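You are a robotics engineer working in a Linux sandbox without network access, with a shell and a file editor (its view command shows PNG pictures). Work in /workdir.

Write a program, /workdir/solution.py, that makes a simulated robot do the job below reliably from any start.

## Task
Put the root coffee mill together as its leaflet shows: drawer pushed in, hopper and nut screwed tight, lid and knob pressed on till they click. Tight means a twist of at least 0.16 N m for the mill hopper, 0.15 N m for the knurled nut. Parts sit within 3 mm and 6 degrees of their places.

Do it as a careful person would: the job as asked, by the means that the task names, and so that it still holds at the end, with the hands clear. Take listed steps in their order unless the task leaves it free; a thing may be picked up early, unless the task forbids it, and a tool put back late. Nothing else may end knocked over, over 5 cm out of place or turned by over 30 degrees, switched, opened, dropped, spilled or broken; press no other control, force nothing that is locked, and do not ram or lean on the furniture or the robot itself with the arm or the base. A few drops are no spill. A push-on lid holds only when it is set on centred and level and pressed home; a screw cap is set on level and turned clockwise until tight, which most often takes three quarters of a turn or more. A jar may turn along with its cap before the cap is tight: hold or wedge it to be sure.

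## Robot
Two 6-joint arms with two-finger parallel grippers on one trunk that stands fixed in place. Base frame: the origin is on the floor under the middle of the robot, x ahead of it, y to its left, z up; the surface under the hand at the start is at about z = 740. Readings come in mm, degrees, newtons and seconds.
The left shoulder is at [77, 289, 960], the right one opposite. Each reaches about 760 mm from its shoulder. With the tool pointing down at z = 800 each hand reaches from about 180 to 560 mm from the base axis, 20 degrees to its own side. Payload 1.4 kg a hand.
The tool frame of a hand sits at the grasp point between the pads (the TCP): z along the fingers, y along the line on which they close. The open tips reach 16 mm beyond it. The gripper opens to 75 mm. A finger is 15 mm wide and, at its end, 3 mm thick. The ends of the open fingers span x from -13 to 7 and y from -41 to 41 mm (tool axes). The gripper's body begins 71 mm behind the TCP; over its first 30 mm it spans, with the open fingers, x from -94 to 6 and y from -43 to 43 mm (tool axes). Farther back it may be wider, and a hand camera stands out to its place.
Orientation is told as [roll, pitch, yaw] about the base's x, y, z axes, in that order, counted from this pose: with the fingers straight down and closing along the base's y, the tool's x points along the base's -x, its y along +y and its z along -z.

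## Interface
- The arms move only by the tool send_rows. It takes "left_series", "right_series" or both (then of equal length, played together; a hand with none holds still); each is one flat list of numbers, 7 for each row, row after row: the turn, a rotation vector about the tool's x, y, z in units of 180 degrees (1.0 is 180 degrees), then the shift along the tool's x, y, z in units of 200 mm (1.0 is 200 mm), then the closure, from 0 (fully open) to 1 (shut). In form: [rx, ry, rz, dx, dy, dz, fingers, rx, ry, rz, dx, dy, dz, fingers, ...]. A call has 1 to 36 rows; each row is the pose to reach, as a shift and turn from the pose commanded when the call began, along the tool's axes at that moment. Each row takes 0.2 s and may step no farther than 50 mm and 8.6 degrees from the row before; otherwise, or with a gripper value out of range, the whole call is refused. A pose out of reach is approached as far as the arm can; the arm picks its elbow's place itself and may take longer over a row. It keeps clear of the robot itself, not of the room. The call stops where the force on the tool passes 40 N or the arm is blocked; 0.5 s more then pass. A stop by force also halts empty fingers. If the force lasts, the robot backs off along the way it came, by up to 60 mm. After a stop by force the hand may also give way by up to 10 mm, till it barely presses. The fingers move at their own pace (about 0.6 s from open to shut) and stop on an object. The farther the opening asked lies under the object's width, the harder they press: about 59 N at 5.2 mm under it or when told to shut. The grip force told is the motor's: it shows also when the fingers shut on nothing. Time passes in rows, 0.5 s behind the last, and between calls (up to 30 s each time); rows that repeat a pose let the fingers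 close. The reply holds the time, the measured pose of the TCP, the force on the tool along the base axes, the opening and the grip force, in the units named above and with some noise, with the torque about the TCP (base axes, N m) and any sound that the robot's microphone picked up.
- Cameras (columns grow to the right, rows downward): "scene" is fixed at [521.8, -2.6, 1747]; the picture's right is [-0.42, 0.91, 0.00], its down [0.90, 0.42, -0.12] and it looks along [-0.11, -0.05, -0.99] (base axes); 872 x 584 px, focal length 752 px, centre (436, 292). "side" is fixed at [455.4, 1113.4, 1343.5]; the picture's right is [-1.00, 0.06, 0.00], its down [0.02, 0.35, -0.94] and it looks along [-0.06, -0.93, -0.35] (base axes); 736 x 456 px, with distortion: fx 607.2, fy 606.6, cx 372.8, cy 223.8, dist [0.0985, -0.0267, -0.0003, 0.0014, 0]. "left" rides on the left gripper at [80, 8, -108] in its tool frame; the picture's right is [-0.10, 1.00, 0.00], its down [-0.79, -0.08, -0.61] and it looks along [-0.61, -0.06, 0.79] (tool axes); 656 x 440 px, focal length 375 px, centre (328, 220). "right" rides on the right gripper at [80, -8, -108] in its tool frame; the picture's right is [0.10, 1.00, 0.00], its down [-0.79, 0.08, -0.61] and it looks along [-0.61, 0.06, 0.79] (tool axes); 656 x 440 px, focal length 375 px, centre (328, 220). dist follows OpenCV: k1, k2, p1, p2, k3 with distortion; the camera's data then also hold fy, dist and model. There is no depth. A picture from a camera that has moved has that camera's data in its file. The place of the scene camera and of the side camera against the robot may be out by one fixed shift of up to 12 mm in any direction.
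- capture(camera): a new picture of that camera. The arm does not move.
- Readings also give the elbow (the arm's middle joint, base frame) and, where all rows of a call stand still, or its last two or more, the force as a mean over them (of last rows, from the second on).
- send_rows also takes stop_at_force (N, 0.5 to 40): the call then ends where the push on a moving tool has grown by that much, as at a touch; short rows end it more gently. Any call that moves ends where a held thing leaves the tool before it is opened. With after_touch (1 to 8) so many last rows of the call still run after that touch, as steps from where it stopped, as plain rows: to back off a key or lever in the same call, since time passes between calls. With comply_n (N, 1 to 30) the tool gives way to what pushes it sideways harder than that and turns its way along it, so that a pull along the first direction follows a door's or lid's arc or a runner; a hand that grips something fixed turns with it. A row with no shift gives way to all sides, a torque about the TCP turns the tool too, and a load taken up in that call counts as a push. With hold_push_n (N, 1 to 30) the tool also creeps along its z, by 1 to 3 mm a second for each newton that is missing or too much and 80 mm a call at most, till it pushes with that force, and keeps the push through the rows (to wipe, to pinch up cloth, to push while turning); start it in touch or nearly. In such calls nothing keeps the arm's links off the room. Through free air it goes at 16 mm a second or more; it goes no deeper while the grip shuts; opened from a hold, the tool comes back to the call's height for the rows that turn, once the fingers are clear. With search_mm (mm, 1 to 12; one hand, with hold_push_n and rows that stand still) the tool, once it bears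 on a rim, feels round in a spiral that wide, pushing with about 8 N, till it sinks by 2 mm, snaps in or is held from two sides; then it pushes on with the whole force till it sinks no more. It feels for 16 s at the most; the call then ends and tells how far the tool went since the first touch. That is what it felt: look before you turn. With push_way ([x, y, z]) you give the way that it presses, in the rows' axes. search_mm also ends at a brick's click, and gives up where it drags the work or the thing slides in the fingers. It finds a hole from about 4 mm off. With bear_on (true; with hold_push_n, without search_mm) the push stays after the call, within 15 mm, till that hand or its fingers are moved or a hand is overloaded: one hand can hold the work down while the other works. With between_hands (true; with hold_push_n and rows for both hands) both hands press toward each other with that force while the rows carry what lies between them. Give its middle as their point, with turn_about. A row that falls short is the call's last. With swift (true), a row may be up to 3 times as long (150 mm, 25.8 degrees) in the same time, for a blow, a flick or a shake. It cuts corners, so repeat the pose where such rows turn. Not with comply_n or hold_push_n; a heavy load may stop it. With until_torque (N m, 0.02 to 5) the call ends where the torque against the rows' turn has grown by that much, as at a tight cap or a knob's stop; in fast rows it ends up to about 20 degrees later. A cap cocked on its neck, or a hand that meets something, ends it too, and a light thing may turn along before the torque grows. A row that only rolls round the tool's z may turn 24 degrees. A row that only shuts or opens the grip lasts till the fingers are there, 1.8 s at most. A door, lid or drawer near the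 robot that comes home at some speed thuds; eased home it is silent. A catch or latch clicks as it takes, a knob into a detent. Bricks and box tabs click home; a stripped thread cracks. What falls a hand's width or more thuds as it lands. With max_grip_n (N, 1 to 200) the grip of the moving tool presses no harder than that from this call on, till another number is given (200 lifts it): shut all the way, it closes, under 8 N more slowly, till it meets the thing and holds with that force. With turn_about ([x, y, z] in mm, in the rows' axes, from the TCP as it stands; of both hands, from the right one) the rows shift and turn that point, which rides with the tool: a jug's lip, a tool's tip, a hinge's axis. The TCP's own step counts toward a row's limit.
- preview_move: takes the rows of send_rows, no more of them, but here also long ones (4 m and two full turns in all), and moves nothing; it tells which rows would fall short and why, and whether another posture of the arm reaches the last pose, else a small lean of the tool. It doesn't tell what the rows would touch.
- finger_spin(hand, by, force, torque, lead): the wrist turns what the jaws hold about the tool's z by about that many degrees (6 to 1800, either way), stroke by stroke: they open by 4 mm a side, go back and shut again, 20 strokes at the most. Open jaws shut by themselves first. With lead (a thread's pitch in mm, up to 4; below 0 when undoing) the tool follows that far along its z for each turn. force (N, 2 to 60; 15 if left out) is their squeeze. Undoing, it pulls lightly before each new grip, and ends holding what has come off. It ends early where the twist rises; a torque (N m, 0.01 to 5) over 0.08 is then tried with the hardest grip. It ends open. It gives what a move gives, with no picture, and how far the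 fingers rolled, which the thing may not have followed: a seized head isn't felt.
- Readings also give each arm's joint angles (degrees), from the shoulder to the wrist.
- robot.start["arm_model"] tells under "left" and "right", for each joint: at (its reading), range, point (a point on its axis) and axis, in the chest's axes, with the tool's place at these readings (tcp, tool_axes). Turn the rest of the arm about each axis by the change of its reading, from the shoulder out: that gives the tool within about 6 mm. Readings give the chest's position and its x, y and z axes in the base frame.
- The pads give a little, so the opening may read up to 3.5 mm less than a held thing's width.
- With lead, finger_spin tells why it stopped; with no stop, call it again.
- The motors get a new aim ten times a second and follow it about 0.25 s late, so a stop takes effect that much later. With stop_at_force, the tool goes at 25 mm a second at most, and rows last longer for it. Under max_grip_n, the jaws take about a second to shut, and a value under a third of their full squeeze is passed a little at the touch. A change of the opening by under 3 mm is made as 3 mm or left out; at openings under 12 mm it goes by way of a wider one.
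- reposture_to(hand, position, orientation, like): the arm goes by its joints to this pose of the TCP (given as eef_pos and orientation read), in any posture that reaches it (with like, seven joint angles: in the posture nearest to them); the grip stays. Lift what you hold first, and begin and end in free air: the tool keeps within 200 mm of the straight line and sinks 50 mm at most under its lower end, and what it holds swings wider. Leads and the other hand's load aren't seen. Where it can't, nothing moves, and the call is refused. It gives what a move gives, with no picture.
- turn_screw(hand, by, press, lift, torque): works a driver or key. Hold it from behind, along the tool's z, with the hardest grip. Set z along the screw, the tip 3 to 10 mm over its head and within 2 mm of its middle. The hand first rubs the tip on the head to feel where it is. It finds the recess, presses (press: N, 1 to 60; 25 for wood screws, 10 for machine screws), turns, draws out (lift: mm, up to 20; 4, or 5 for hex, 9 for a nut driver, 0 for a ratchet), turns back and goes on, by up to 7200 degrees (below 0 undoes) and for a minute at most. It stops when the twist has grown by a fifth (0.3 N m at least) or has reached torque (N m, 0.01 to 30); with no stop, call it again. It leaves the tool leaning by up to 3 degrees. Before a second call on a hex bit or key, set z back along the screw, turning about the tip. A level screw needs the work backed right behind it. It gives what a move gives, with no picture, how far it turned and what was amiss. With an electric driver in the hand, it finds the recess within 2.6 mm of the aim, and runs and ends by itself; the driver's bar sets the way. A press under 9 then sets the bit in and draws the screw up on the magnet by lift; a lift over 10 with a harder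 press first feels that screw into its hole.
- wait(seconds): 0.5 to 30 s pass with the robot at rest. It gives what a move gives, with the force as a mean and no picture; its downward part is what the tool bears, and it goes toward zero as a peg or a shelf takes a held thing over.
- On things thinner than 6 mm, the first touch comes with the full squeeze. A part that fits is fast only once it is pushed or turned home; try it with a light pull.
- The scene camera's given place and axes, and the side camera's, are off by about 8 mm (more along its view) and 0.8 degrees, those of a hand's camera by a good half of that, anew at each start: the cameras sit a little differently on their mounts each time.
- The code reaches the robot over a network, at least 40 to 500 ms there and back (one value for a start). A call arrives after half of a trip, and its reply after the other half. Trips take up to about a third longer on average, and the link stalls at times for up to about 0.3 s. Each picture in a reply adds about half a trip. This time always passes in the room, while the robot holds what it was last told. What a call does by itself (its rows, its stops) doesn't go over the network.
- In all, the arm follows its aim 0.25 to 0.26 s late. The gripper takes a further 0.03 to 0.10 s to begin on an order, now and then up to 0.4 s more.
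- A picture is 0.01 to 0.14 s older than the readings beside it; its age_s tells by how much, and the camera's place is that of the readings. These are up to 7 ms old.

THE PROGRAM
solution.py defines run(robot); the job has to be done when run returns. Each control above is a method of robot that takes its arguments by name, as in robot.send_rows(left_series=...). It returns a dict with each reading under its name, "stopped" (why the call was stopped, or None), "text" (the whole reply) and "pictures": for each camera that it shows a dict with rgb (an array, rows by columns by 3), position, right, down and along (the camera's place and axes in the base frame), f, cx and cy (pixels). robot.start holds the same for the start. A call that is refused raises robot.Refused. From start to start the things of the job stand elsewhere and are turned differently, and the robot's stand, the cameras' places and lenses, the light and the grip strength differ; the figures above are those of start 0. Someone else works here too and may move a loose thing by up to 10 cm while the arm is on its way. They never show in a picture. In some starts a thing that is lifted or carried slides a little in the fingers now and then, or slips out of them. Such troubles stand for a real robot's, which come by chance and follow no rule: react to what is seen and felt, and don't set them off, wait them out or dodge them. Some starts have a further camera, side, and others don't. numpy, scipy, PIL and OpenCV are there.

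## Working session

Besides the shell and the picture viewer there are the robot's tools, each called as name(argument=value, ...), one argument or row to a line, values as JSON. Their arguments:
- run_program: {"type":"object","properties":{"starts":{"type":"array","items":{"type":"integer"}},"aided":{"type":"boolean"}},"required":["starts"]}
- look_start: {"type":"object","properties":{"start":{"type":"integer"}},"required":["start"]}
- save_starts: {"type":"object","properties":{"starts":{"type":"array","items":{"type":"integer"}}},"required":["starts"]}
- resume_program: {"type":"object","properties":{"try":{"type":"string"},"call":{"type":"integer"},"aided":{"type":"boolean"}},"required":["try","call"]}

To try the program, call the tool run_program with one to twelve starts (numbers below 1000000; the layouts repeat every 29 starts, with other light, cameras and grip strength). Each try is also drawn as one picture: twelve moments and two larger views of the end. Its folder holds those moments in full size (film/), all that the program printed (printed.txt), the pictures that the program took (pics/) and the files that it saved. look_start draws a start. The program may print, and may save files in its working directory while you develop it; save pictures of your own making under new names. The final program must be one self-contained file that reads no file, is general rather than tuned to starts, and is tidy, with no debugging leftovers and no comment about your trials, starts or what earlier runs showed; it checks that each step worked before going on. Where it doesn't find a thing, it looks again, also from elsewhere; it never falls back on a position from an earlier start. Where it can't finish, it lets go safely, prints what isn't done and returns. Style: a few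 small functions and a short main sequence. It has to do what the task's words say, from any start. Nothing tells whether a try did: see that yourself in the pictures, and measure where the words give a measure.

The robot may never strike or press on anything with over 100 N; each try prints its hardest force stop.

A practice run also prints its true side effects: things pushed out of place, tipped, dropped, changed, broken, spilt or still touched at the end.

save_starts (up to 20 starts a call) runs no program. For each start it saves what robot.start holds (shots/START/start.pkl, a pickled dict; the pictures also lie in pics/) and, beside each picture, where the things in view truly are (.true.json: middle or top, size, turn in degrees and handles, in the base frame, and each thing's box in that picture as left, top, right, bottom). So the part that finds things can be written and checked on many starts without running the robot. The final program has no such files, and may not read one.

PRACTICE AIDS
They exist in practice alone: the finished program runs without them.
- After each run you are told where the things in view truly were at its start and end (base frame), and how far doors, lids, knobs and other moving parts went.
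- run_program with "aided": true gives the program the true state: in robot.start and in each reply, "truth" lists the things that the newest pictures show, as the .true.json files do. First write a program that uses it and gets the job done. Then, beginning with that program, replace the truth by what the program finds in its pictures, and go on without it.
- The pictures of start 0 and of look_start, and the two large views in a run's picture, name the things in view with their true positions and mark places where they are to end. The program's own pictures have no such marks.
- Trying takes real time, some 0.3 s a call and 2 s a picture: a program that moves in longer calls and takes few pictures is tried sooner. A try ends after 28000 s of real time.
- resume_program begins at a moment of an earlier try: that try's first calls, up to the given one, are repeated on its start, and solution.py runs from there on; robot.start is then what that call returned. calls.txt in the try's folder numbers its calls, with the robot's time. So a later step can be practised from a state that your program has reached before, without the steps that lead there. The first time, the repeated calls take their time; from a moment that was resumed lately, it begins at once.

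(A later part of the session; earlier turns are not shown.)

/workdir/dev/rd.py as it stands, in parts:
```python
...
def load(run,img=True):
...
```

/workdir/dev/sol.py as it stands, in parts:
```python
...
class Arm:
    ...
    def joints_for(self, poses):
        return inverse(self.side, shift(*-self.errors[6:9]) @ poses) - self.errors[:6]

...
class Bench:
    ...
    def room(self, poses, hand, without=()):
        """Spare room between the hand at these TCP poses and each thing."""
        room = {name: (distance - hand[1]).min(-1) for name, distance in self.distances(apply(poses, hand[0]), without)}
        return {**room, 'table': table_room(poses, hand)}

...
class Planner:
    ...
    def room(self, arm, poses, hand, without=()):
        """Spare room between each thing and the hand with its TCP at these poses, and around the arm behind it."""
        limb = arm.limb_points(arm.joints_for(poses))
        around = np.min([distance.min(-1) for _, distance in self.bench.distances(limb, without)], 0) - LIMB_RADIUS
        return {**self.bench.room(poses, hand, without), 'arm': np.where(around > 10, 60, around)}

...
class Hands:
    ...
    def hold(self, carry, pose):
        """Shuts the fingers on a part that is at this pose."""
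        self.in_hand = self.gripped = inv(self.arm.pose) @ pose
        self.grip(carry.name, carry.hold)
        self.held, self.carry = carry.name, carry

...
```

```bash
cd /workdir; cat src/2_shapes.py; ls runs/056_start239 runs/056_start239/film
```

```text
# ---------------------------------------------------------------- shapes of the things

@dataclass
class Box:
    colour: str
    x: tuple
    y: tuple
    z: tuple

    def corners(self):
        return np.array([(x, y, z) for x in self.x for y in self.y for z in self.z], float)

    def hides(self, points, rays):
        low, high = np.array([self.x, self.y, self.z]).T
        a, b = (low + 0.12 - points) / rays, (high - 0.12 - points) / rays
        return np.maximum(np.minimum(a, b).max(1), 0) < np.minimum(np.maximum(a, b).min(1), 1)

    def holds(self, points):
        low, high = np.array([self.x, self.y, self.z]).T
        return ((points > low) & (points < high)).all(1)

    def distance(self, points):
        low, high = np.array([self.x, self.y, self.z]).T
        return signed_distance(np.maximum(low - points, points - high))

    def edges(self, eye):
        corners = self.corners()
        return [line(corners[i], corners[i | bit]) for bit in (1, 2, 4) for i in range(8) if not i & bit]


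@dataclass
class Round:
    """A cylinder, tube or cone about z. rims names its sharp circles: b(ottom), t(op), h(ole), u(nderside's hole)."""
    colour: str
    z: tuple
    radius: tuple
    rims: str = ''
    hole: float = 0.0
    x: float = 0.0

    def corners(self):
        return np.vstack([circle(r, z, self.x, 24)[:, :3] for r, z in zip(self.radius, self.z)])

    def hides(self, points, rays):
        flat, along = points[:, :2] - (self.x, 0), rays[:, :2]
        a, b = ((z - points[:, 2]) / rays[:, 2] for z in (self.z[0] + 0.12, self.z[1] - 0.12))
        enter, leave = np.maximum(np.minimum(a, b), 0), np.minimum(np.maximum(a, b), 1)
        nearest = np.clip(-(flat * along).sum(1) / (along ** 2).sum(1), enter, np.maximum(enter, leave))
        hit, widest = False, 0
        for t in (nearest, enter, leave):
            radius = norm(flat + along * t[:, None], axis=1)
            hit |= radius < np.interp(points[:, 2] + t * rays[:, 2], self.z, self.radius) - 0.2
            widest = np.maximum(widest, radius)
        return (enter < leave) & hit & (widest > self.hole + 0.12)

    def distance(self, points):
        x, y, z = points.T
        return signed_distance(np.c_[np.hypot(x - self.x, y) - max(self.radius),
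                                     np.maximum(self.z[0] - z, z - self.z[1])])

    def edges(self, eye):
        (z0, z1), (r0, r1) = self.z, self.radius
        rims = {'b': (r0, z0), 't': (r1, z1), 'h': (self.hole, z1), 'u': (self.hole, z0)}
        found = [circle(*rims[rim], self.x) for rim in self.rims]
        cosine = (r0 + (r1 - r0) * (eye[2] - z0) / (z1 - z0)) / np.hypot(eye[0] - self.x, eye[1])
        for sign in (-1, 1) if abs(cosine) < 1 else ():
            angle = np.arctan2(eye[1], eye[0] - self.x) + sign * np.arccos(cosine)
            ends = [(self.x + r * np.cos(angle), r * np.sin(angle), z) for r, z in zip(self.radius, self.z)]
            found.append(line(*ends))
        return found


@dataclass
class Placed:
    """A whole shape as one solid of a larger shape."""
    shape: list
    pose: np.ndarray

    def hides(self, points, rays):
        return hidden(points, (points + rays)[0], [(self.shape, self.pose)])

    def edges(self, eye):
        edges = outline(self.shape, apply(inv(self.pose), [eye])[0])
        return [np.c_[apply(self.pose, edges[:, :3]), edges[:, 3:] @ self.pose[:3, :3].T]]


def signed_distance(beyond):
    return norm(np.maximum(beyond, 0), axis=1) + np.minimum(beyond.max(1), 0)


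def corners_of(shape):
    return np.vstack([solid.corners() for solid in shape])


def middle_of(shape):
    corners = corners_of(shape)
    return (corners.min(0) + corners.max(0)) / 2


def resting(shape, place, turns):
    """Poses of a shape that rests on the table with its middle over a place, turned like these poses."""
    poses = shift_by(-turns[..., :3, 3]) @ turns @ shift_by(-middle_of(shape))
    return shift(*place[:2], TABLE - apply(poses, corners_of(shape))[..., 2].min(-1)) @ poses


def line(a, b, step=1.5):
    """Points along a line, each with its direction."""
    a, b = np.array(a, float), np.array(b, float)
    count = max(2, int(norm(b - a) / step))
    points = a + np.outer((np.arange(count) + 0.5) / count, b - a)
    return np.c_[points, np.tile((b - a) / norm(b - a), (count, 1))]


def circle(radius, z, x=0.0, count=None):
    angle = np.linspace(0, 2 * np.pi, count or int(4.5 * radius + 8), endpoint=False)
    cos, sin = np.cos(angle), np.sin(angle)
    return np.c_[x + radius * cos, radius * sin, z + 0 * cos, -sin, cos, 0 * cos]


def lathe(colour, profile):
    """A smooth body from (z, radius) pairs."""
    return [Round(colour, (z0, z1), (r0, r1)) for (z0, r0), (z1, r1) in zip(profile, profile[1:])]


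def hidden(points, eye, things):
    """Which points the (shape, pose) pairs hide from the eye."""
    result = np.zeros(len(points), bool)
    for shape, pose in things:
        local = apply(inv(pose), points)
        rays = apply(inv(pose), [eye]) - local + 1e-7
        for solid in shape:
            result |= solid.hides(local, rays)
    return result


def outline(shape, eye):
    """Edge points of a shape with their directions; seams between flush boxes are left out."""
    boxes = [solid for solid in shape if isinstance(solid, Box)]
    found = [edge for solid in shape if not isinstance(solid, Box) for edge in solid.edges(eye)]
    if boxes:
        edges = np.vstack([edge for box in boxes for edge in box.edges(eye)])
        a, b = np.roll(edges[:, 3:], 1, 1) * 0.05, np.roll(edges[:, 3:], 2, 1) * 0.05
        filled = sum(np.any([box.holds(edges[:, :3] + step) for box in boxes], 0).astype(int)
                     for step in (a + b, a - b, b - a, -a - b))
        found.append(edges[filled % 2 == 1])
    return np.vstack(found)


BODY = [Box('wood', (-53.9, 53.9), (-53.9, 53.9), (0, 7.6)), Box('wood', (-44, 44), (-26, 26), (7.6, 11.2)),
        Box('wood', (-44, 44), (-44, -26), (7.6, 70.4)), Box('wood', (-44, 44), (26, 44), (7.6, 70.4)),
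        Box('wood', (-44, -34), (-26, 26), (11.2, 45.2)), Box('wood', (-44, 44), (-26, 26), (45.2, 70.4)),
        Box('wood', (44, 44.2), (-25.3, 25.3), (52, 63.7)), Box('wood', (-50, 50), (-50, 50), (70.4, 80)),
        Round('steel', (80, 87.9), (23.05, 23.05), 'th', 19.2)]
LUGS = [Box('iron', (-11, 11), (-75, -53), (0, 2)), Box('iron', (-11, 11), (53, 75), (0, 2))]
BLOCK = [Box('wood', (-28, 28), (-28, 28), (0, 16.7))]
LEAFLET, LEAFLET_LEAN = [Box('paper', (-150, 0), (-210, 210), (0, 320))], spin('y', -34)
TRUNK = [Box('dark', (-410, 410), (-100, 140), (0, 153)), *(Round('dark', (153, 280), (58, 58), x=x) for x in (-300, 300))]
TRUNK_POSE = upright(60, 0, yaw=90)
PARKED_ARMS = [Box('dark', y, (-170, 60), (150, 560)) for y in ((-720, -230), (230, 720))]
PIN = 65.5    # from the spindle to the crank's pin
TEETH = 18    # of the burr
SHAPES = {
    'drawer': [Box('wood', (-49, 25.2), (-25, -21.5), (0, 30)), Box('wood', (-49, 25.2), (21.5, 25), (0, 30)),
               Box('wood', (-49, -45.2), (-21.5, 21.5), (0, 30)), Box('wood', (-45.2, 25.2), (-21.5, 21.5), (0, 3.5)),
               Box('wood', (25.2, 31.7), (-29, 29), (0, 35.6)), Round('gold', (13, 23), (6.5, 6.5), x=42)],
    'spindle': [Round('steel', (0, 16.4), (4, 4), 'b'), Round('steel', (16.4, 34), (12.3, 7.3), 'bt'),
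                Round('steel', (34, 89.3), (6, 6), 'bt'), Box('steel', (-3.6, 3.6), (-3.6, 3.6), (89.3, 95.4)),
                Round('steel', (96.2, 102.3), (2.9, 2.9), 'b'), Round('steel', (102.3, 103.5), (2.9, 2), 't')],
    'burr': [Round('iron', (0, 15.6), (18.7, 18.7), 'bthu', 14.9)],
    'hopper': [Round('red', (0, 20), (29, 29), 'bu', 23.3), Round('red', (20, 50), (29, 29), 'th', 26)],
    'lid': [Round('iron', (0, 4.7), (25.6, 25.6), 'bu', 22), Round('iron', (4.7, 8.7), (29, 29), 'btu', 6.3),
            Round('iron', (8.7, 17.7), (13, 13), 'bth', 6.3)],
    'spacer': [Round('steel', (0, 9), (11.1, 11.1), 'bthu', 7.1)],
    'crank': [Box('iron', (-10, -3.85), (-10, 10), (0, 7.8)), Box('iron', (3.85, 10), (-10, 10), (0, 7.8)),
              Box('iron', (-3.85, 3.85), (-10, -3.85), (0, 7.8)), Box('iron', (-3.85, 3.85), (3.85, 10), (0, 7.8)),
              Box('iron', (10, 74), (-6.2, 6.2), (0.9, 6.9)), Round('steel', (6.9, 22), (3, 3), 'b', x=PIN),
              Round('steel', (22, 25.5), (3, 2), 't', x=PIN)],
    'nut': [Round('gold', (0, 10.8), (12.4, 12.4), 'btu', 3.3), Round('gold', (10.8, 13), (8.9, 7.8), 'b'),
            *lathe('gold', [(13, 7.8), (15.5, 5.6), (17, 1.5)])],
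    'knob': [Round('red', (0, 6), (8.9, 10.7), 'bu', 3.3),
             *lathe('red', [(6, 10.7), (12, 12.5), (17, 12.85), (21, 12.3), (24, 11.7), (27, 9.5), (29.2, 3)])],
}

# One finger as the hand camera sees it, in tool axes, y counted from its pad.
FINGER = np.array([(-46, 2, -30), (-7.9, -0.3, 13.1), (4.6, 0.3, 16.2), (6, 2.6, 15.3), (5.9, 7.5, -11.8),
                   (6.2, 23.2, -50.3), (6.2, 24, -70), (6.2, 0, -70), (-60, 0, -45)])
RAIL = np.array([(x, y, z) for x in (7, -10) for y in (-70, 70) for z in (-56, -90)])
SHUT_HAND = [Box('dark', (-20, 7), (-7, 7), (-5, 16)), Box('dark', (-47, 7), (-16, 16), (-30, -5)),
             Box('dark', (-94, 7), (-25, 25), (-55, -30)), Box('dark', (-94, 7), (-47, 47), (-260, -55)),
             Box('dark', (7, 108), (-25, 25), (-140, -95))]
# Points within the forearm and within the motor that stands out before the wrist, and the room that they need.
FOREARM_POINTS, MOTOR_POINTS, LIMB_RADIUS = [(x, 0, 40) for x in range(90, 250, 30)], [(50, 0, 6), (75, 0, 6)], 38
MOUNT = {side: shift(79.85, 7.95 * sign, -108.2) @ spin('z', 90 + 5.6 * sign) @ spin('x', -37.72)
         for side, sign in (('left', 1), ('right', -1))}


def fingers(gap):
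    return [(FINGER + (0, gap / 2, 0)) * (1, sign, 1) for sign in (-1, 1)]


def hand_points(gap, mount, load=()):
    """Points on the hand and on its load in tool axes, and the room that each needs."""
    levels = np.array([-15, -7, 2, 12, 22, 32, 42, 52])
    front, thick = np.interp(levels, (-15, 30, 52), (-9, -47, -92)), np.interp(levels, (-15, 12, 52), (3.5, 7.5, 24))
    finger = [(x, sign * (gap / 2 + y), -z) for z, far, outer in zip(levels, front, thick) for sign in (-1, 1)
              for x in np.linspace(6, far, int(3 - far / 14)) for y in (0, outer)]
    palm = [(x, y, -71) for x in np.linspace(-94, 6, 7) for y in np.linspace(-45, 45, 7)]
    body = [circle(radius, z, -44, 12)[:, :3] for radius, z in ((45, -100), (35, -140), (50, -190), (50, -240))]
    stalk, camera = [(x, 0, -118) for x in range(0, 80, 10)], apply(mount, [(0, 0, -12)])
    groups = ([*finger, *load], 1.0), (np.vstack([palm, *body]), 4.0), (stalk, 10.0), (camera, 25.0)
    return np.vstack([group for group, _ in groups]), np.concatenate([[room] * len(group) for group, room in groups])
runs/056_start239:
calls.txt
ck_0.pkl
ck_1.pkl
ck_10.pkl
ck_2.pkl
ck_3.pkl
ck_4.pkl
ck_5.pkl
dbg.txt
film
film.png
fits.pkl
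log.pkl
pics
printed.txt
solution.py

runs/056_start239/film:
00_0s.png
01_49s.png
02_85s.png
03_138s.png
04_206s.png
05_296s.png
06_376s.png
07_534s.png
08_747s.png
09_898s.png
10_922s.png
11_945s.png
```

```bash
cd /workdir; cat > /tmp/t239.py <<'E'
import sys,time; sys.path.insert(0,'/workdir/dev'); import ck, numpy as np
from copy import copy
np.set_printoptions(precision=1,suppress=True,linewidth=200)
for run,tag in (('056_start239',5),('056_start239',10),('056_start239',1),('055_start210',5),('051_start181',5)):
    G,h=ck.get(run,tag); b=h.bench; P=h.planner; name='spacer'; arm=h.arms[1]
    pose=b.loose[name]; hold=G['Hold'](5.5,0)
    print(run,tag,pose[:2,3],(G['inv'](b.mill)@pose)[:2,3],arm.errors,'caution',arm.caution, 'leaf',b.leaflet[:2,3],G['yaw_of'](b.leaflet))
    leans=np.array([(p,t) for p in np.arange(-60,75,2.5) for t in range(-72,73,6)])
    tools=hold.tools(leans); tw=G['twins'](name,4)
    every=np.vstack(tw@tools[:,None]); L=np.repeat(leans,len(tw),0)
    q=arm.joints_for(pose@every); low,high=arm.limits
    ok=(q[:,2]>18)&(np.delete(np.minimum(q-low,high-q),2,1).min(1)>0)
    every,L,q=every[ok],L[ok],q[ok]
    rooms=[P.room(arm,pose@s,G['hand_points'](0,arm.mount),[name]) for s in np.array_split(every,30)]
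    r={k:np.hstack([x[k] for x in rooms]) for k in rooms[0]}
    worst=np.min([v+(5 if k=='leaflet' else 0) for k,v in r.items()],0)
    for lo in (18,25,30,33,36,40):
        m=np.flatnonzero(q[:,2]>lo)
        if len(m):
            k=m[worst[m].argmax()]; print('  elbow>',lo,'lean',L[k],'q',q[k],{n:round(float(v[k]),1) for n,v in r.items() if v[k]<10})
E
OMP_NUM_THREADS=1 timeout 550 python3 /tmp/t239.py; rm -f /tmp/a.png; python3 dev/ov.py 056_start239 283 286 288 -k3 >/dev/null 2>&1; ls -la /tmp/a.png
```

```text
056_start239 5 [ 681.5 -125.5] [-79.6 -72.1] [  0.6  -1.1   1.9  -5.5  -0.5  -1.3  -6.7 -11.5  -0. ] caution [0. 0. 0. 0. 0. 0.] leaf [ 606.  -222.8] 132.5
  elbow> 18 lean [47.5 24. ] q [ 7.2 88.8 19.6 34.1 34.1  1. ] {'mill': -5.1, 'leaflet': -7.6, 'table': 3.0}
  elbow> 25 lean [45. 24.] q [ 8.1 81.9 33.1 26.5 28.1  7.2] {'mill': -6.0, 'leaflet': -3.9, 'table': 8.8}
  elbow> 30 lean [45. 24.] q [ 8.1 81.9 33.1 26.5 28.1  7.2] {'mill': -6.0, 'leaflet': -3.9, 'table': 8.8}
  elbow> 33 lean [45. 24.] q [ 8.1 81.9 33.1 26.5 28.1  7.2] {'mill': -6.0, 'leaflet': -3.9, 'table': 8.8}
  elbow> 36 lean [47.5 24. ] q [ 8.1 78.3 42.  18.3 27.8  8.5] {'mill': -6.5, 'leaflet': -2.5, 'table': 3.0}
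  elbow> 40 lean [47.5 24. ] q [ 8.1 78.3 42.  18.3 27.8  8.5] {'mill': -6.5, 'leaflet': -2.5, 'table': 3.0}
056_start239 10 [ 685.2 -122.5] [-80.1 -76.9] [  0.6  -1.    1.8  -4.5  -1.2  -0.3  -7.8 -11.4   0.8] caution [0. 0. 0. 0. 0. 0.] leaf [ 606.  -222.8] 132.5
  elbow> 18 lean [50. 24.] q [ 7.3 85.3 28.4 24.6 34.7  1.8] {'mill': -6.2, 'leaflet': -8.0, 'table': -2.8}
  elbow> 25 lean [50. 24.] q [ 7.3 85.3 28.4 24.6 34.7  1.8] {'mill': -6.2, 'leaflet': -8.0, 'table': -2.8}
  elbow> 30 lean [52.5 24. ] q [ 7.2 81.  38.9 15.5 34.7  3.4] {'mill': -7.9, 'leaflet': -8.2, 'table': -8.7}
  elbow> 33 lean [52.5 24. ] q [ 7.2 81.  38.9 15.5 34.7  3.4] {'mill': -7.9, 'leaflet': -8.2, 'table': -8.7}
  elbow> 36 lean [52.5 24. ] q [ 7.2 81.  38.9 15.5 34.7  3.4] {'mill': -7.9, 'leaflet': -8.2, 'table': -8.7}
  elbow> 40 lean [50. 30.] q [ 6.9 80.1 41.8 12.6 32.9 12.9] {'mill': -10.7, 'leaflet': -15.2, 'table': -4.7}
056_start239 1 [ 681.5 -125.5] [-79.6 -72.1] [  0.1  -0.1  -0.4  -3.5  -0.7  -1.1 -10.   -8.   -0.3] caution [0. 0. 0. 0. 0. 0.] leaf [ 606.  -222.8] 132.5
  elbow> 18 lean [45. 24.] q [ 8.3 82.7 31.6 26.7 28.6  6.6] {'mill': -6.0, 'leaflet': -3.9, 'table': 8.8}
  elbow> 25 lean [45. 24.] q [ 8.3 82.7 31.6 26.7 28.6  6.6] {'mill': -6.0, 'leaflet': -3.9, 'table': 8.8}
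  elbow> 30 lean [45. 24.] q [ 8.3 82.7 31.6 26.7 28.6  6.6] {'mill': -6.0, 'leaflet': -3.9, 'table': 8.8}
  elbow> 33 lean [47.5 24. ] q [ 8.3 78.5 41.8 17.9 28.4  8. ] {'mill': -6.5, 'leaflet': -2.5, 'table': 3.0}
  elbow> 36 lean [47.5 24. ] q [ 8.3 78.5 41.8 17.9 28.4  8. ] {'mill': -6.5, 'leaflet': -2.5, 'table': 3.0}
  elbow> 40 lean [47.5 24. ] q [ 8.3 78.5 41.8 17.9 28.4  8. ] {'mill': -6.5, 'leaflet': -2.5, 'table': 3.0}
055_start210 5 [ 691.6 -142.5] [-82.5 -73.9] [  0.1  -0.2   0.3  -4.3  -0.7  -1.3  -2.7 -24.4   0.8] caution [0. 0. 0. 0. 0. 0.] leaf [ 627.1 -260.1] 132.5
  elbow> 18 lean [47.5 30. ] q [ 6.7 83.4 33.3 21.7 33.4 11.8] {'mill': -2.7, 'leaflet': 2.2, 'table': 3.1}
  elbow> 25 lean [47.5 30. ] q [ 6.7 83.4 33.3 21.7 33.4 11.8] {'mill': -2.7, 'leaflet': 2.2, 'table': 3.1}
  elbow> 30 lean [47.5 30. ] q [ 6.7 83.4 33.3 21.7 33.4 11.8] {'mill': -2.7, 'leaflet': 2.2, 'table': 3.1}
  elbow> 33 lean [47.5 30. ] q [ 6.7 83.4 33.3 21.7 33.4 11.8] {'mill': -2.7, 'leaflet': 2.2, 'table': 3.1}
  elbow> 36 lean [45. 36.] q [ 6.3 80.9 40.1 15.6 32.5 21.4] {'mill': -4.2, 'leaflet': -8.8, 'table': 6.6}
  elbow> 40 lean [45. 36.] q [ 6.3 80.9 40.1 15.6 32.5 21.4] {'mill': -4.2, 'leaflet': -8.8, 'table': 6.6}
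051_start181 5 [ 669. -139.] [-81.8 -73. ] [  0.2   0.2  -0.3  -4.1  -0.5  -1.4 -24.5 -21.9   1.3] caution [0. 0. 0. 0. 0. 0.] leaf [ 605.6 -256.5] 132.5
  elbow> 18 lean [45. 30.] q [ 7.2 82.2 34.5 22.4 30.4 14.1] {'mill': -2.7, 'leaflet': 2.9, 'table': 9.0}
  elbow> 25 lean [45. 30.] q [ 7.2 82.2 34.5 22.4 30.4 14.1] {'mill': -2.7, 'leaflet': 2.9, 'table': 9.0}
  elbow> 30 lean [45. 30.] q [ 7.2 82.2 34.5 22.4 30.4 14.1] {'mill': -2.7, 'leaflet': 2.9, 'table': 9.0}
  elbow> 33 lean [45. 30.] q [ 7.2 82.2 34.5 22.4 30.4 14.1] {'mill': -2.7, 'leaflet': 2.9, 'table': 9.0}
  elbow> 36 lean [47.5 36. ] q [ 5.9 81.  40.6 13.8 34.7 19.6] {'mill': -0.1, 'leaflet': -8.8, 'table': 0.5}
  elbow> 40 lean [47.5 36. ] q [ 5.9 81.  40.6 13.8 34.7 19.6] {'mill': -0.1, 'leaflet': -8.8, 'table': 0.5}
-rw-r--r-- 1 agent agent 1182868 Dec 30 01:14 /tmp/a.png
```

View /tmp/a.png

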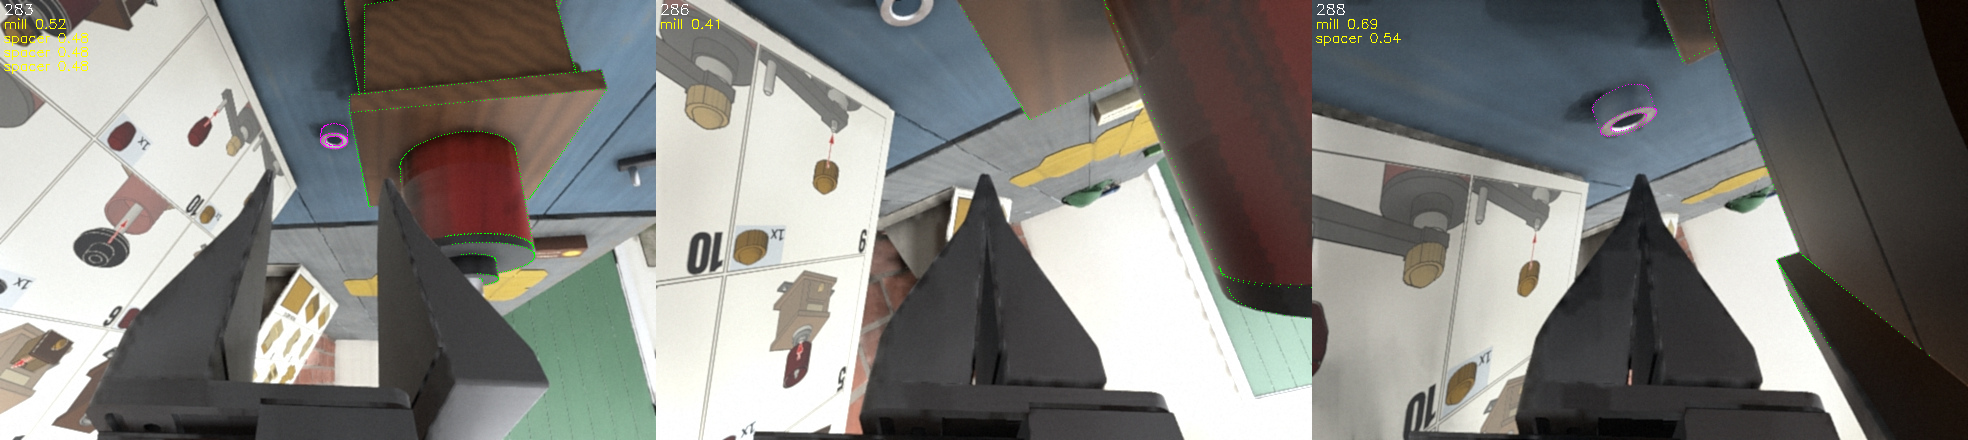

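View /workdir/runs/056_start239/film.png

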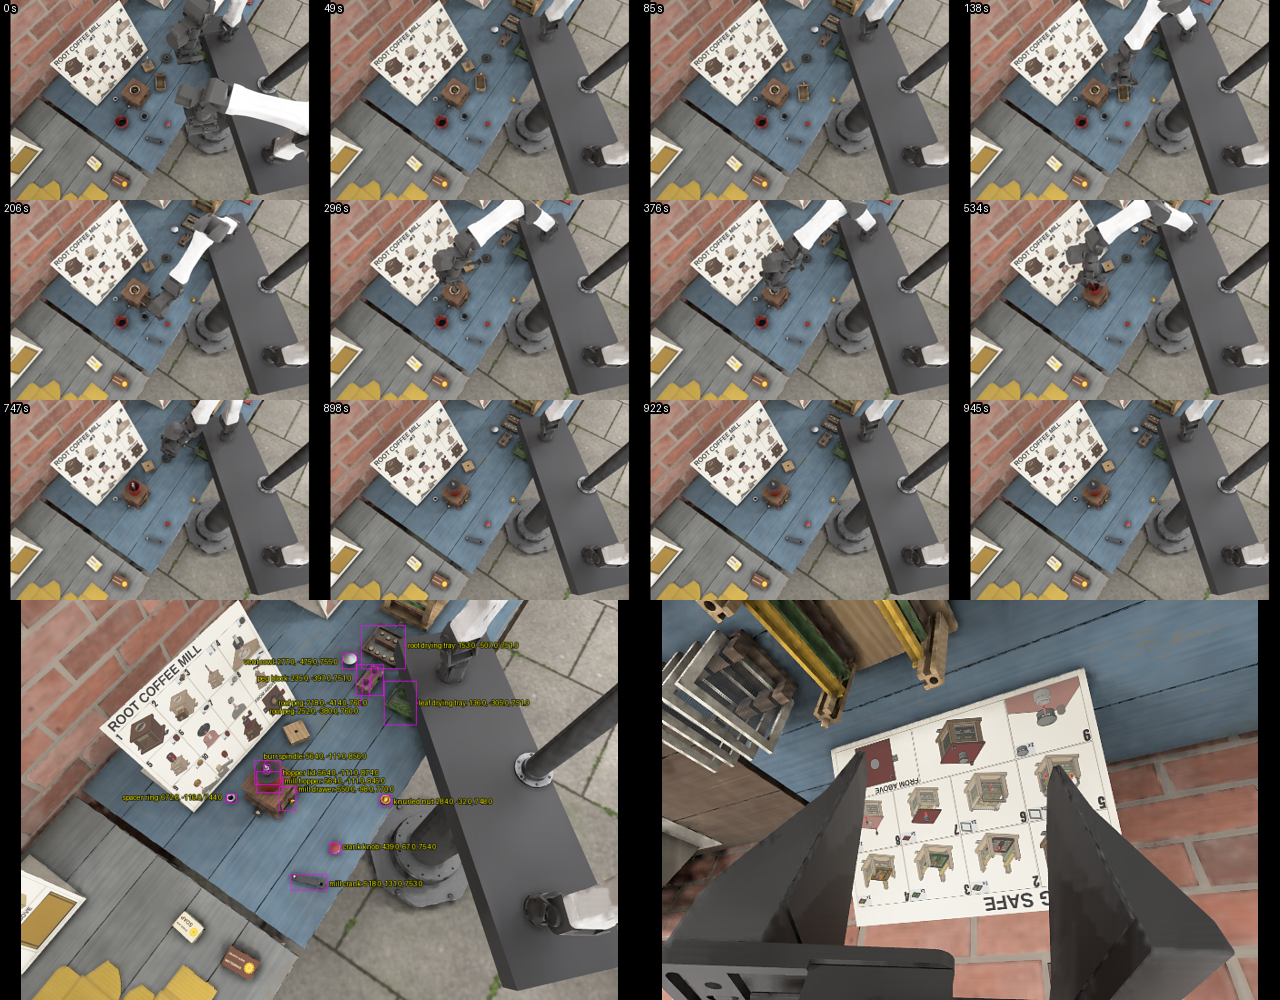

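```bash
cd /workdir; cat src/3_vision.py | sed -n 1,260p
```

```text
# ---------------------------------------------------------------- pictures

# log red/blue, log green/blue and log brightness against the table's paint, and their spread
COLOURS = {'table': ((0, 0, -0.1), (0.07, 0.05, 0.4)), 'dark': ((0.1, 0.03, -1.2), (0.25, 0.15, 0.4)),
           'iron': ((0.24, 0.08, -0.4), (0.08, 0.05, 0.35)), 'steel': ((0.26, 0.1, 0.5), (0.13, 0.07, 0.35)),
           'wood': ((0.64, 0.29, -0.2), (0.16, 0.09, 0.5)), 'red': ((0.95, 0.1, -0.5), (0.3, 0.09, 0.6)),
           'gold': ((1.15, 0.76, -0.1), (0.35, 0.22, 0.6))}


class View:
    """A picture with its camera's pose; blind marks the pixels that the hand itself covers."""

    def __init__(self, picture, pose=None):
        self.rgb = np.asarray(picture['rgb'], np.float32)
        self.focal, self.centre = picture['f'], np.array([picture['cx'], picture['cy']]) - 0.5
        self.pose = pose
        if pose is None:
            self.pose = shift(*picture['position'])
            self.pose[:3, :3] = np.array([picture['right'], picture['down'], picture['along']]).T
        self.blind = np.zeros(self.rgb.shape[:2], np.uint8)
        self._slopes, self._colours = {}, None

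    def pixels(self, points):
        local = apply(inv(self.pose), points)
        return local[..., :2] / np.maximum(local[..., 2:], 10) * self.focal + self.centre

    def rays(self, pixels):
        rays = np.c_[(pixels - self.centre) / self.focal, np.ones(len(pixels))] @ self.pose[:3, :3].T
        return rays / norm(rays, axis=1, keepdims=True)

    def on_level(self, pixels, z):
        rays = self.rays(pixels)
        return self.pose[:3, 3] + rays * (z - self.pose[2, 3]) / rays[:, 2:]

    def sample(self, image, pixels, outside=0):
        maps = pixels.astype(np.float32).reshape(len(pixels), -1, 2)
        return cv2.remap(image, maps, None, cv2.INTER_LINEAR, borderValue=outside)

    def sees(self, points):
        return self.sample(self.blind, self.pixels(points), outside=1)[:, 0] == 0

    def contrast(self, pixels, normals, blur=0.7):
        """Slope of the colours across an edge: all of it, and its excess over the slope along the edge."""
        if blur not in self._slopes:
            smooth = cv2.GaussianBlur(np.sqrt(self.rgb + 8), (0, 0), blur)
            self._slopes[blur] = [cv2.Scharr(smooth, -1, i, 1 - i) * blur / 22 for i in (1, 0)]
        gx, gy = (self.sample(slope, pixels) for slope in self._slopes[blur])
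        nx, ny = normals.T.astype(np.float32)[:, :, None, None]
        across, along = norm(gx * nx + gy * ny, axis=2), norm(gx * ny - gy * nx, axis=2)
        return across, np.maximum(across - along, 0)

    def changes(self, before):
        """The pixels that differ from an earlier picture of the same fixed camera."""
        step = np.subtract(*(np.log(cv2.GaussianBlur(view.rgb, (0, 0), 1.2) + 15) for view in (self, before)))
        step = abs(step - np.median(step, (0, 1))).max(2)
        return step > 0.08 + 3 * np.median(step)

    def colours(self):
        """For each colour, how likely each pixel shows it."""
        if self._colours is None:
            log = np.log(cv2.GaussianBlur(self.rgb, (0, 0), 0.8) + 6)
            tone = np.dstack([log[..., 0] - log[..., 2], log[..., 1] - log[..., 2], log.mean(2)])
            lit = tone[tone[..., 2] > np.percentile(tone[..., 2], 20)][::7]
            paint = np.percentile(lit, 6, axis=0)
            for _ in range(4):
                paint = np.median(lit[abs(lit[:, 0] - paint[0]) < 0.07], axis=0)
            odds = {name: np.exp(-0.5 * (((tone - paint - mean) / spread) ** 2).sum(2)).astype(np.float32)
                    for name, (mean, spread) in COLOURS.items()}
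            total = sum(odds.values()) + 0.005
            self._colours = {name: odd / total for name, odd in odds.items()}
        return self._colours


class HandView(View):
    """A picture of a hand camera. What lies between the pads is hidden only by the fronts of the fingers."""

    def __init__(self, picture, mount, gap):
        super().__init__(picture, mount)
        self.mount, self.gap, self.fronts = mount, gap, self.blind.copy()
        for points in [*fingers(gap), RAIL]:
            fill(self.blind, self.pixels(points), 1)
            fill(self.fronts, self.pixels(points[points[:, 0] > 0]), 1)
        self.blind, self.fronts = (cv2.dilate(mask, np.ones((size, size), np.uint8))
                                   for mask, size in ((self.blind, 7), (self.fronts, 5)))

    def sees(self, points):
        between = abs(apply(self.mount @ inv(self.pose), points)[:, 1]) < self.gap / 2
        return super().sees(points) | between & (self.sample(self.fronts, self.pixels(points), outside=1)[:, 0] == 0)


def fill(image, pixels, value):
    hull = cv2.convexHull(np.round(np.clip(pixels, -2000, 3000) * 16).astype(np.int32))
    cv2.fillConvexPoly(image, hull, value, shift=4)


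def paint(view, shape, pose, image, corner=(0, 0)):
    """Draws a shape into an image as numbers of colours, counted from 1. A steel ring's wall mirrors any colour."""
    names = [None, *COLOURS, 'any']
    level = stands(pose) or len(shape) == 1 and tilt_of(pose) > 155
    for solid in shape:
        patches = [(solid.corners(), solid.colour)]
        if 'h' in getattr(solid, 'rims', '') and solid.colour != 'red' and level:
            face, hole = (circle(r, solid.z[int(stands(pose))])[:, :3] for r in (solid.radius[1], 0.85 * solid.hole))
            patches = [(solid.corners(), solid.colour.replace('steel', 'any')), (face, solid.colour), (hole, 'dark')]
        for points, colour in patches:
            fill(image, view.pixels(apply(pose, points)) - corner, names.index(colour))


def silhouette(view, shape, pose):
    image = np.zeros_like(view.blind)
    paint(view, shape, pose, image)
    return image > 0


def likeness(view, shape, pose, slack, level=True):
    """How well a shape's colours match near this pose: (score, better pose), moved level or across the view."""
    scale = view.focal / norm(pose[:3, 3] - view.pose[:3, 3])
    pixels = view.pixels(apply(pose, corners_of(shape)))
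    rim, slack = int(7 * scale) + 1, int(slack * scale) + 1
    low, high = np.floor(pixels.min(0)).astype(int) - rim, np.ceil(pixels.max(0)).astype(int) + rim
    if (high - low).max() > 700:
        return 0.0, pose
    drawn = np.zeros((high - low)[::-1], np.uint8)
    paint(view, shape, pose, drawn, low)
    around = cv2.distanceTransform((drawn == 0).astype(np.uint8), cv2.DIST_L2, 3)
    window = np.dstack(np.meshgrid(*(np.arange(a - slack, b + slack) for a, b in zip(low, high))))
    known = 1 - view.sample(view.blind, window, outside=1).astype(np.float32)
    colours = view.colours()

    def share(image, region):
        image = known * view.sample(image, window) + 0.4 * (1 - known)
        return cv2.matchTemplate(image, region.astype(np.float32), cv2.TM_CCORR) / region.sum()

    regions = {name: drawn == 1 + i for i, name in enumerate(COLOURS) if (drawn == 1 + i).any()}
    weights = {name: np.sqrt(region.sum()) for name, region in regions.items()}
    images = {**colours, 'dark': colours['dark'] + 0.6 * (colours['table'] + colours['iron']),
              'iron': colours['iron'] + 0.5 * colours['dark']}
    inside = sum(weights[name] * share(images[name], region) for name, region in regions.items())
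    outside = share(0.5 * (1 + colours['table'] - colours[shape[0].colour]), (around > 1) & (around < rim))
    _, score, _, best = cv2.minMaxLoc(inside / sum(weights.values()) * outside)
    middle = apply(pose, [middle_of(shape)])
    pixel, eye = view.pixels(middle) + best - slack, view.pose[:3, 3]
    place = view.on_level(pixel, middle[0, 2]) if level else eye + view.rays(pixel) * norm(middle - eye)
    return score, shift_by((place - middle)[0]) @ pose


def search(view, shape, near, radius, turns, claimed=0):
    """Scores and poses of a shape on the table by its colours, best first; turns are the ways in which it may lie."""
    narrow, wide = sorted(np.ptp(apply(turns[0], corners_of(shape))[:, :2], axis=0))
    main = [solid for solid in shape if solid.colour == shape[0].colour]
    level = np.median(apply(resting(shape, near, turns), [middle_of(main)])[..., 2])
    steps = np.arange(-radius, radius + 1, 2.0)
    grid = np.dstack([*np.meshgrid(near[0] + steps, near[1] + steps), np.full((len(steps),) * 2, level)])
    colours, pixels = view.colours(), view.pixels(grid)
    wanted = view.sample(colours[shape[0].colour] * ((view.blind | claimed) == 0), pixels)
    table = view.sample(colours['table'], pixels)
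    response = cv2.GaussianBlur(wanted, (0, 0), narrow / 7) * (cv2.GaussianBlur(table, (0, 0), wide / 3) + 2 / radius)
    peaks = (response == cv2.dilate(response, np.ones((11, 11)))) & (response > 0.02)

    def likeliest(place, options, slack):
        return max((likeness(view, shape, pose, slack) for pose in resting(shape, place, options)), key=first)

    places = grid[peaks][np.argsort(-response[peaks])[:14 + 200 // len(turns)]]
    found = sorted((likeliest(place, turns, wide / 3 + 4) for place in places), key=first, reverse=True)[:5]
    for yaws in [(-7, 0, 7), (-3, 0, 3)] if len(turns) > 1 else [(0,)] * 2:
        found = [likeliest(apply(pose, [middle_of(shape)])[0], spin('z', yaws) @ pose, 6) for _, pose in found]
    return sorted(found, key=first, reverse=True)


@dataclass
class Fit:
    pose: np.ndarray
    certainty: np.ndarray    # information matrix of a small move in the thing's own axes
    support: float           # share of its visible edge points that the picture confirms
    count: int               # number of visible edge points


def merit(found):
    return (found.support - 0.3) * found.count


def edges_in_view(view, shape, pose, others):
    eye = view.pose[:3, 3]
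    edges = shape if isinstance(shape, np.ndarray) else outline(shape, apply(inv(pose), [eye])[0])
    points = apply(pose, edges[:, :3])
    solids = [] if isinstance(shape, np.ndarray) else [(shape, pose)]
    return edges[view.sees(points) & ~hidden(points, eye, solids + list(others))]


def project_edges(view, edges, pose):
    """Pixels and normals of edge points, and how the pixels follow a small move of the thing."""
    pixels = view.pixels(apply(pose, edges[:, :3]))
    along = view.pixels(apply(pose, edges[:, :3] + 0.1 * edges[:, 3:])) - pixels
    normals = along[:, ::-1] * (1, -1) / (norm(along, axis=1, keepdims=True) + 1e-9)
    moved = [view.pixels(apply(pose @ from_vector(0.01 * step), edges[:, :3])) for step in np.eye(6)]
    return pixels, normals, np.stack([(m - pixels) / 0.01 for m in moved], -1)


def nearest_edges(view, pixels, normals, width):
    """Distance to the likeliest edge along each normal, and its weight."""
    offsets = np.arange(-width - 1, width + 1.1, 0.5)
    slope, strength = view.contrast(pixels[:, None] + normals[:, None] * offsets[:, None], normals)
    peak = (slope[:, 1:-1] >= slope[:, :-2]) & (slope[:, 1:-1] > slope[:, 2:])
    strength = strength[:, 1:-1] * peak
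    best = (strength / (strength + 0.25) * np.exp(-0.5 * (offsets[1:-1] / (0.6 * width)) ** 2)).argmax(1)
    rows = np.arange(len(best))
    left, top, right = (slope[rows, best + i] for i in range(3))
    distance = offsets[best + 1] + 0.25 * np.clip((right - left) / np.maximum(2 * top - left - right, 1e-6), -1, 1)
    strength = strength[rows, best] ** 2
    return distance, strength / (strength + 0.015) / (1 + (distance / max(0.6, width / 4)) ** 2) ** 1.5


def confirmed(view, shape, pose, others):
    """How much more of a shape's outline lies on edges of the picture than by chance."""
    edges = edges_in_view(view, shape, pose, others)
    if len(edges) < 12:
        return 0.0
    pixels, normals, _ = project_edges(view, edges, pose)
    return (nearest_edges(view, pixels, normals, 4)[1] - 0.15).sum()


def rough_fit(view, edges, pose, doubt):
    """Random search within the doubt for the move that lays most edge points on edges."""
    random = np.random.default_rng(0)
    pixels, normals, follow = project_edges(view, edges[::len(edges) // 160 + 1], pose)
    mean, cover = np.zeros(6), doubt
    for blur in (3, 3, 1.5, 1.5, 1.5, 0.7):
        moves = np.vstack([mean, random.multivariate_normal(mean, cover, 1200)])
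        strength = view.contrast(pixels[:, None] + np.einsum('nik,mk->nmi', follow, moves), normals, blur)[1]
        score = (strength / (strength + 0.2)).mean(0) - 0.003 * (moves @ inv(doubt) * moves).sum(1)
        best = moves[np.argsort(-score)[:30]]
        mean, cover = best[:5].mean(0), np.cov(best.T) + 0.1 * cover
    return pose @ from_vector(best[0])


def spread(*sigmas):
    return np.diag(np.square(sigmas, dtype=float))


def fit(view, shape, guess, doubt, others=()):
    """Lays a shape's edges on the picture; doubt is the covariance of the guess in its own axes."""
    best = Fit(guess, np.zeros((6, 6)), 0.0, 0)
    prior = inv(doubt)
    edges = edges_in_view(view, shape, guess, others)
    for pose in (guess, rough_fit(view, edges, guess, doubt)) if len(edges) > 12 else ():
        for step, width in enumerate((5, 4, 4, 3, 3, 2, 2, 2, 2)):
            if step % 3 == 0:
                edges = edges_in_view(view, shape, pose, others)
            if len(edges) <= 12:
                break
            pixels, normals, follow = project_edges(view, edges, pose)
            distance, weight = nearest_edges(view, pixels, normals, width)
            rows = np.einsum('ni,nik->nk', normals, follow)
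            certainty = rows.T @ (rows * weight[:, None])
            pull = rows.T @ (weight * distance) + prior @ to_vector(inv(pose) @ guess)
            pose = pose @ from_vector(np.linalg.solve(certainty + prior, pull))
        else:
            best = max(best, Fit(pose, certainty, weight.mean(), len(edges)), key=lambda f: f.support)
    return best
```

```bash
cd /workdir; ls shots | tr '\n' ' '; ls shots/7 shots/7/pics; python3 - <<'E'
import json
t=json.load(open('/workdir/shots/7/pics/000_scene.true.json'))
print([x for x in (t if isinstance(t,list) else t.get('things',t)) if 'leaflet' in str(x) or 'root coffee mill' in str(x)][:3])
E
cat dev/rd.py | head -40; ls runs/056_start239/pics | head
```

```text
0 1 10 1000 1001 1002 1003 1004 1005 1006 1007 1008 1009 1010 1011 1012 1013 1014 1015 1016 1017 1018 1019 1020 1021 1022 1023 1024 1025 1026 1027 1028 1029 1030 1031 1032 1033 1034 1035 1036 1037 1038 1039 1040 1041 1042 1043 1044 1045 1046 1047 1048 1049 1050 1051 1052 1053 1054 1055 1056 1057 1058 1059 11 12 13 14 15 16 17 18 19 2 20 21 22 23 24 25 26 27 28 3 4 5 6 7 8 9 shots/7:
bench.pkl
mill.pkl
pics
start.pkl

shots/7/pics:
000_left.json
000_left.png
000_left.true.json
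000_right.json
000_right.png
000_right.true.json
000_scene.json
000_scene.png
000_scene.true.json
000_side.json
000_side.png
000_side.true.json
[{'name': 'coffee mill leaflet', 'centre': [676.0, -308.0, 873.0], 'size': [420.0, 193.0, 265.0], 'yaw': -138.0, 'tilt': 0, 'foot_top_z': [740.0, 1005.0], 'box': [198, 0, 503, 182]}]
import pickle,cv2,numpy as np,glob
np.set_printoptions(precision=2,suppress=True,linewidth=170)
def load(run,img=True):
    p=glob.glob(f'/workdir/runs/{run:03d}_*')[0] if isinstance(run,int) else run
    f=open(p+'/log.pkl','rb'); L=[]
    while True:
        try: n,kw,o=pickle.load(f)
        except EOFError: break
        for c,pc in o.get('pictures',{}).items():
            if img: pc['rgb']=np.ascontiguousarray(cv2.imdecode(np.frombuffer(pc['rgb'],np.uint8),1)[...,::-1])
        L.append((n,kw,o))
    return L
def sheet(ims,cols,path='/tmp/a.png',scale=1,bgr=False):
    h=max(i.shape[0] for i in ims); w=max(i.shape[1] for i in ims)
    rows=(len(ims)+cols-1)//cols; S=np.zeros((h*rows,w*cols,3),np.uint8)
    for k,i in enumerate(ims): S[k//cols*h:k//cols*h+i.shape[0],k%cols*w:k%cols*w+i.shape[1]]=i
    if scale!=1: S=cv2.resize(S,None,fx=scale,fy=scale,interpolation=cv2.INTER_AREA if scale<1 else cv2.INTER_CUBIC)
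    cv2.imwrite(path,S if bgr else S[...,::-1])
000_left.json
000_left.png
000_right.json
000_right.png
000_scene.json
000_scene.png
000_side.json
000_side.png
001_left.json
001_left.png
```

```bash
cd /workdir; cat > /tmp/tleaf.py <<'E'
import sys,time; sys.path.insert(0,'/workdir/dev'); import ck, numpy as np, glob, json, pickle, os
np.set_printoptions(precision=1,suppress=True,linewidth=200)
def truth(l):
    for s in (l, *[k for k in range(1000,1060) if k%29==l]):
        for cam in ('scene','side','left','right'):
            p=f'/workdir/shots/{s}/pics/000_{cam}.true.json'
            if os.path.exists(p):
                t=json.load(open(p)); t=t if isinstance(t,list) else t['things']
                for x in t:
                    if x['name']=='coffee mill leaflet': return x
mills={}
out=[]
for run in sorted(glob.glob('/workdir/runs/05[0156]_*')):
    run=os.path.basename(run); l=int(run.split('start')[1])%29
    try: G,h=ck.get(run,0)
    except Exception as e: continue
    b=h.bench; x=truth(l)
    if x is None: print(run,'no truth'); continue
    # true mill place: the estimate minus the base shift seen by both arms
    sh=np.mean([a.errors[6:8] for a in h.arms],0); m=b.mill[:2,3]-sh
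    yaw=x['yaw']-90; n=np.array([np.cos(np.radians(yaw)),np.sin(np.radians(yaw))])
    foot=np.array(x['centre'][:2])+n*x['size'][1]/2
    ne=b.leaflet[:2,0]/np.linalg.norm(b.leaflet[:2,0])
    t=np.array([-n[1],n[0]])
    print(run,'L',l,'true d %.0f'%((m-foot)@n),'est d %.0f'%((b.mill-b.leaflet)[:2,3]@ne),'along %.0f %.0f'%((m-foot)@t,(b.mill-b.leaflet)[:2,3]@t),'yaw',G['wrap'](G['yaw_of'](b.leaflet)-yaw).round(1),x['size'])
E
OMP_NUM_THREADS=1 timeout 550 python3 /tmp/tleaf.py
```

```text
050_start148 L 3 true d 171 est d 164 along -93 -99 yaw 0.8 [420.0, 193.0, 265.0]
050_start150 L 5 true d 97 est d 97 along 50 50 yaw -0.8 [420.0, 193.0, 265.0]
050_start151 L 6 true d 207 est d 196 along 15 6 yaw -0.5 [420.0, 193.0, 265.0]
050_start152 L 7 true d 120 est d 124 along -61 -49 yaw -0.8 [420.0, 193.0, 265.0]
050_start156 no truth
050_start159 no truth
050_start161 L 16 true d 192 est d 185 along 6 -6 yaw -0.8 [420.0, 193.0, 265.0]
050_start163 no truth
050_start165 L 20 true d 150 est d 148 along -113 -108 yaw 0.8 [420.0, 193.0, 265.0]
050_start170 L 25 true d 182 est d 178 along -12 -8 yaw 0.8 [420.0, 193.0, 265.0]
050_start172 L 27 true d 175 est d 171 along 11 14 yaw 0.5 [420.0, 193.0, 265.0]
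050_start173 no truth
051_start179 L 5 true d 98 est d 97 along 46 50 yaw -0.8 [420.0, 193.0, 265.0]
051_start181 L 7 true d 115 est d 122 along -52 -49 yaw 0.5 [420.0, 193.0, 265.0]
051_start186 no truth
051_start187 L 13 true d 136 est d 138 along -32 -32 yaw -0.2 [420.0, 193.0, 265.0]
051_start188 no truth
051_start189 no truth
051_start190 L 16 true d 193 est d 185 along 6 -1 yaw 0.5 [420.0, 193.0, 265.0]
051_start191 no truth
051_start193 no truth
051_start194 L 20 true d 147 est d 148 along -109 -103 yaw 0.8 [420.0, 193.0, 265.0]
051_start196 no truth
051_start201 L 27 true d 173 est d 170 along 12 14 yaw -2.0 [420.0, 193.0, 265.0]
055_start203 L 0 true d 137 est d 140 along -20 -5 yaw -1.5 [420.0, 193.0, 265.0]
055_start206 L 3 true d 165 est d 166 along -87 -94 yaw -0.5 [420.0, 193.0, 265.0]
055_start208 L 5 true d 98 est d 98 along 47 50 yaw 0.5 [420.0, 193.0, 265.0]
055_start209 L 6 true d 209 est d 201 along 13 10 yaw -0.5 [420.0, 193.0, 265.0]
055_start210 L 7 true d 110 est d 122 along -51 -49 yaw 0.5 [420.0, 193.0, 265.0]
055_start211 no truth
055_start212 no truth
055_start216 L 13 true d 134 est d 133 along -30 -27 yaw 1.0 [420.0, 193.0, 265.0]
055_start217 no truth
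055_start219 L 16 true d 194 est d 175 along 6 9 yaw -2.0 [420.0, 193.0, 265.0]
055_start221 no truth
055_start223 L 20 true d 149 est d 145 along -108 -107 yaw -0.5 [420.0, 193.0, 265.0]
056_start233 no truth
056_start236 no truth
056_start237 L 5 true d 99 est d 99 along 48 50 yaw 1.8 [420.0, 193.0, 265.0]
056_start239 L 7 true d 112 est d 97 along -52 -45 yaw 0.5 [420.0, 193.0, 265.0]
056_start242 no truth
056_start243 no truth
056_start244 no truth
056_start245 L 13 true d 134 est d 130 along -27 -24 yaw -4.0 [420.0, 193.0, 265.0]
056_start246 no truth
056_start247 no truth
056_start250 no truth
056_start266 L 5 true d 100 est d 92 along 46 50 yaw -0.8 [420.0, 193.0, 265.0]
```

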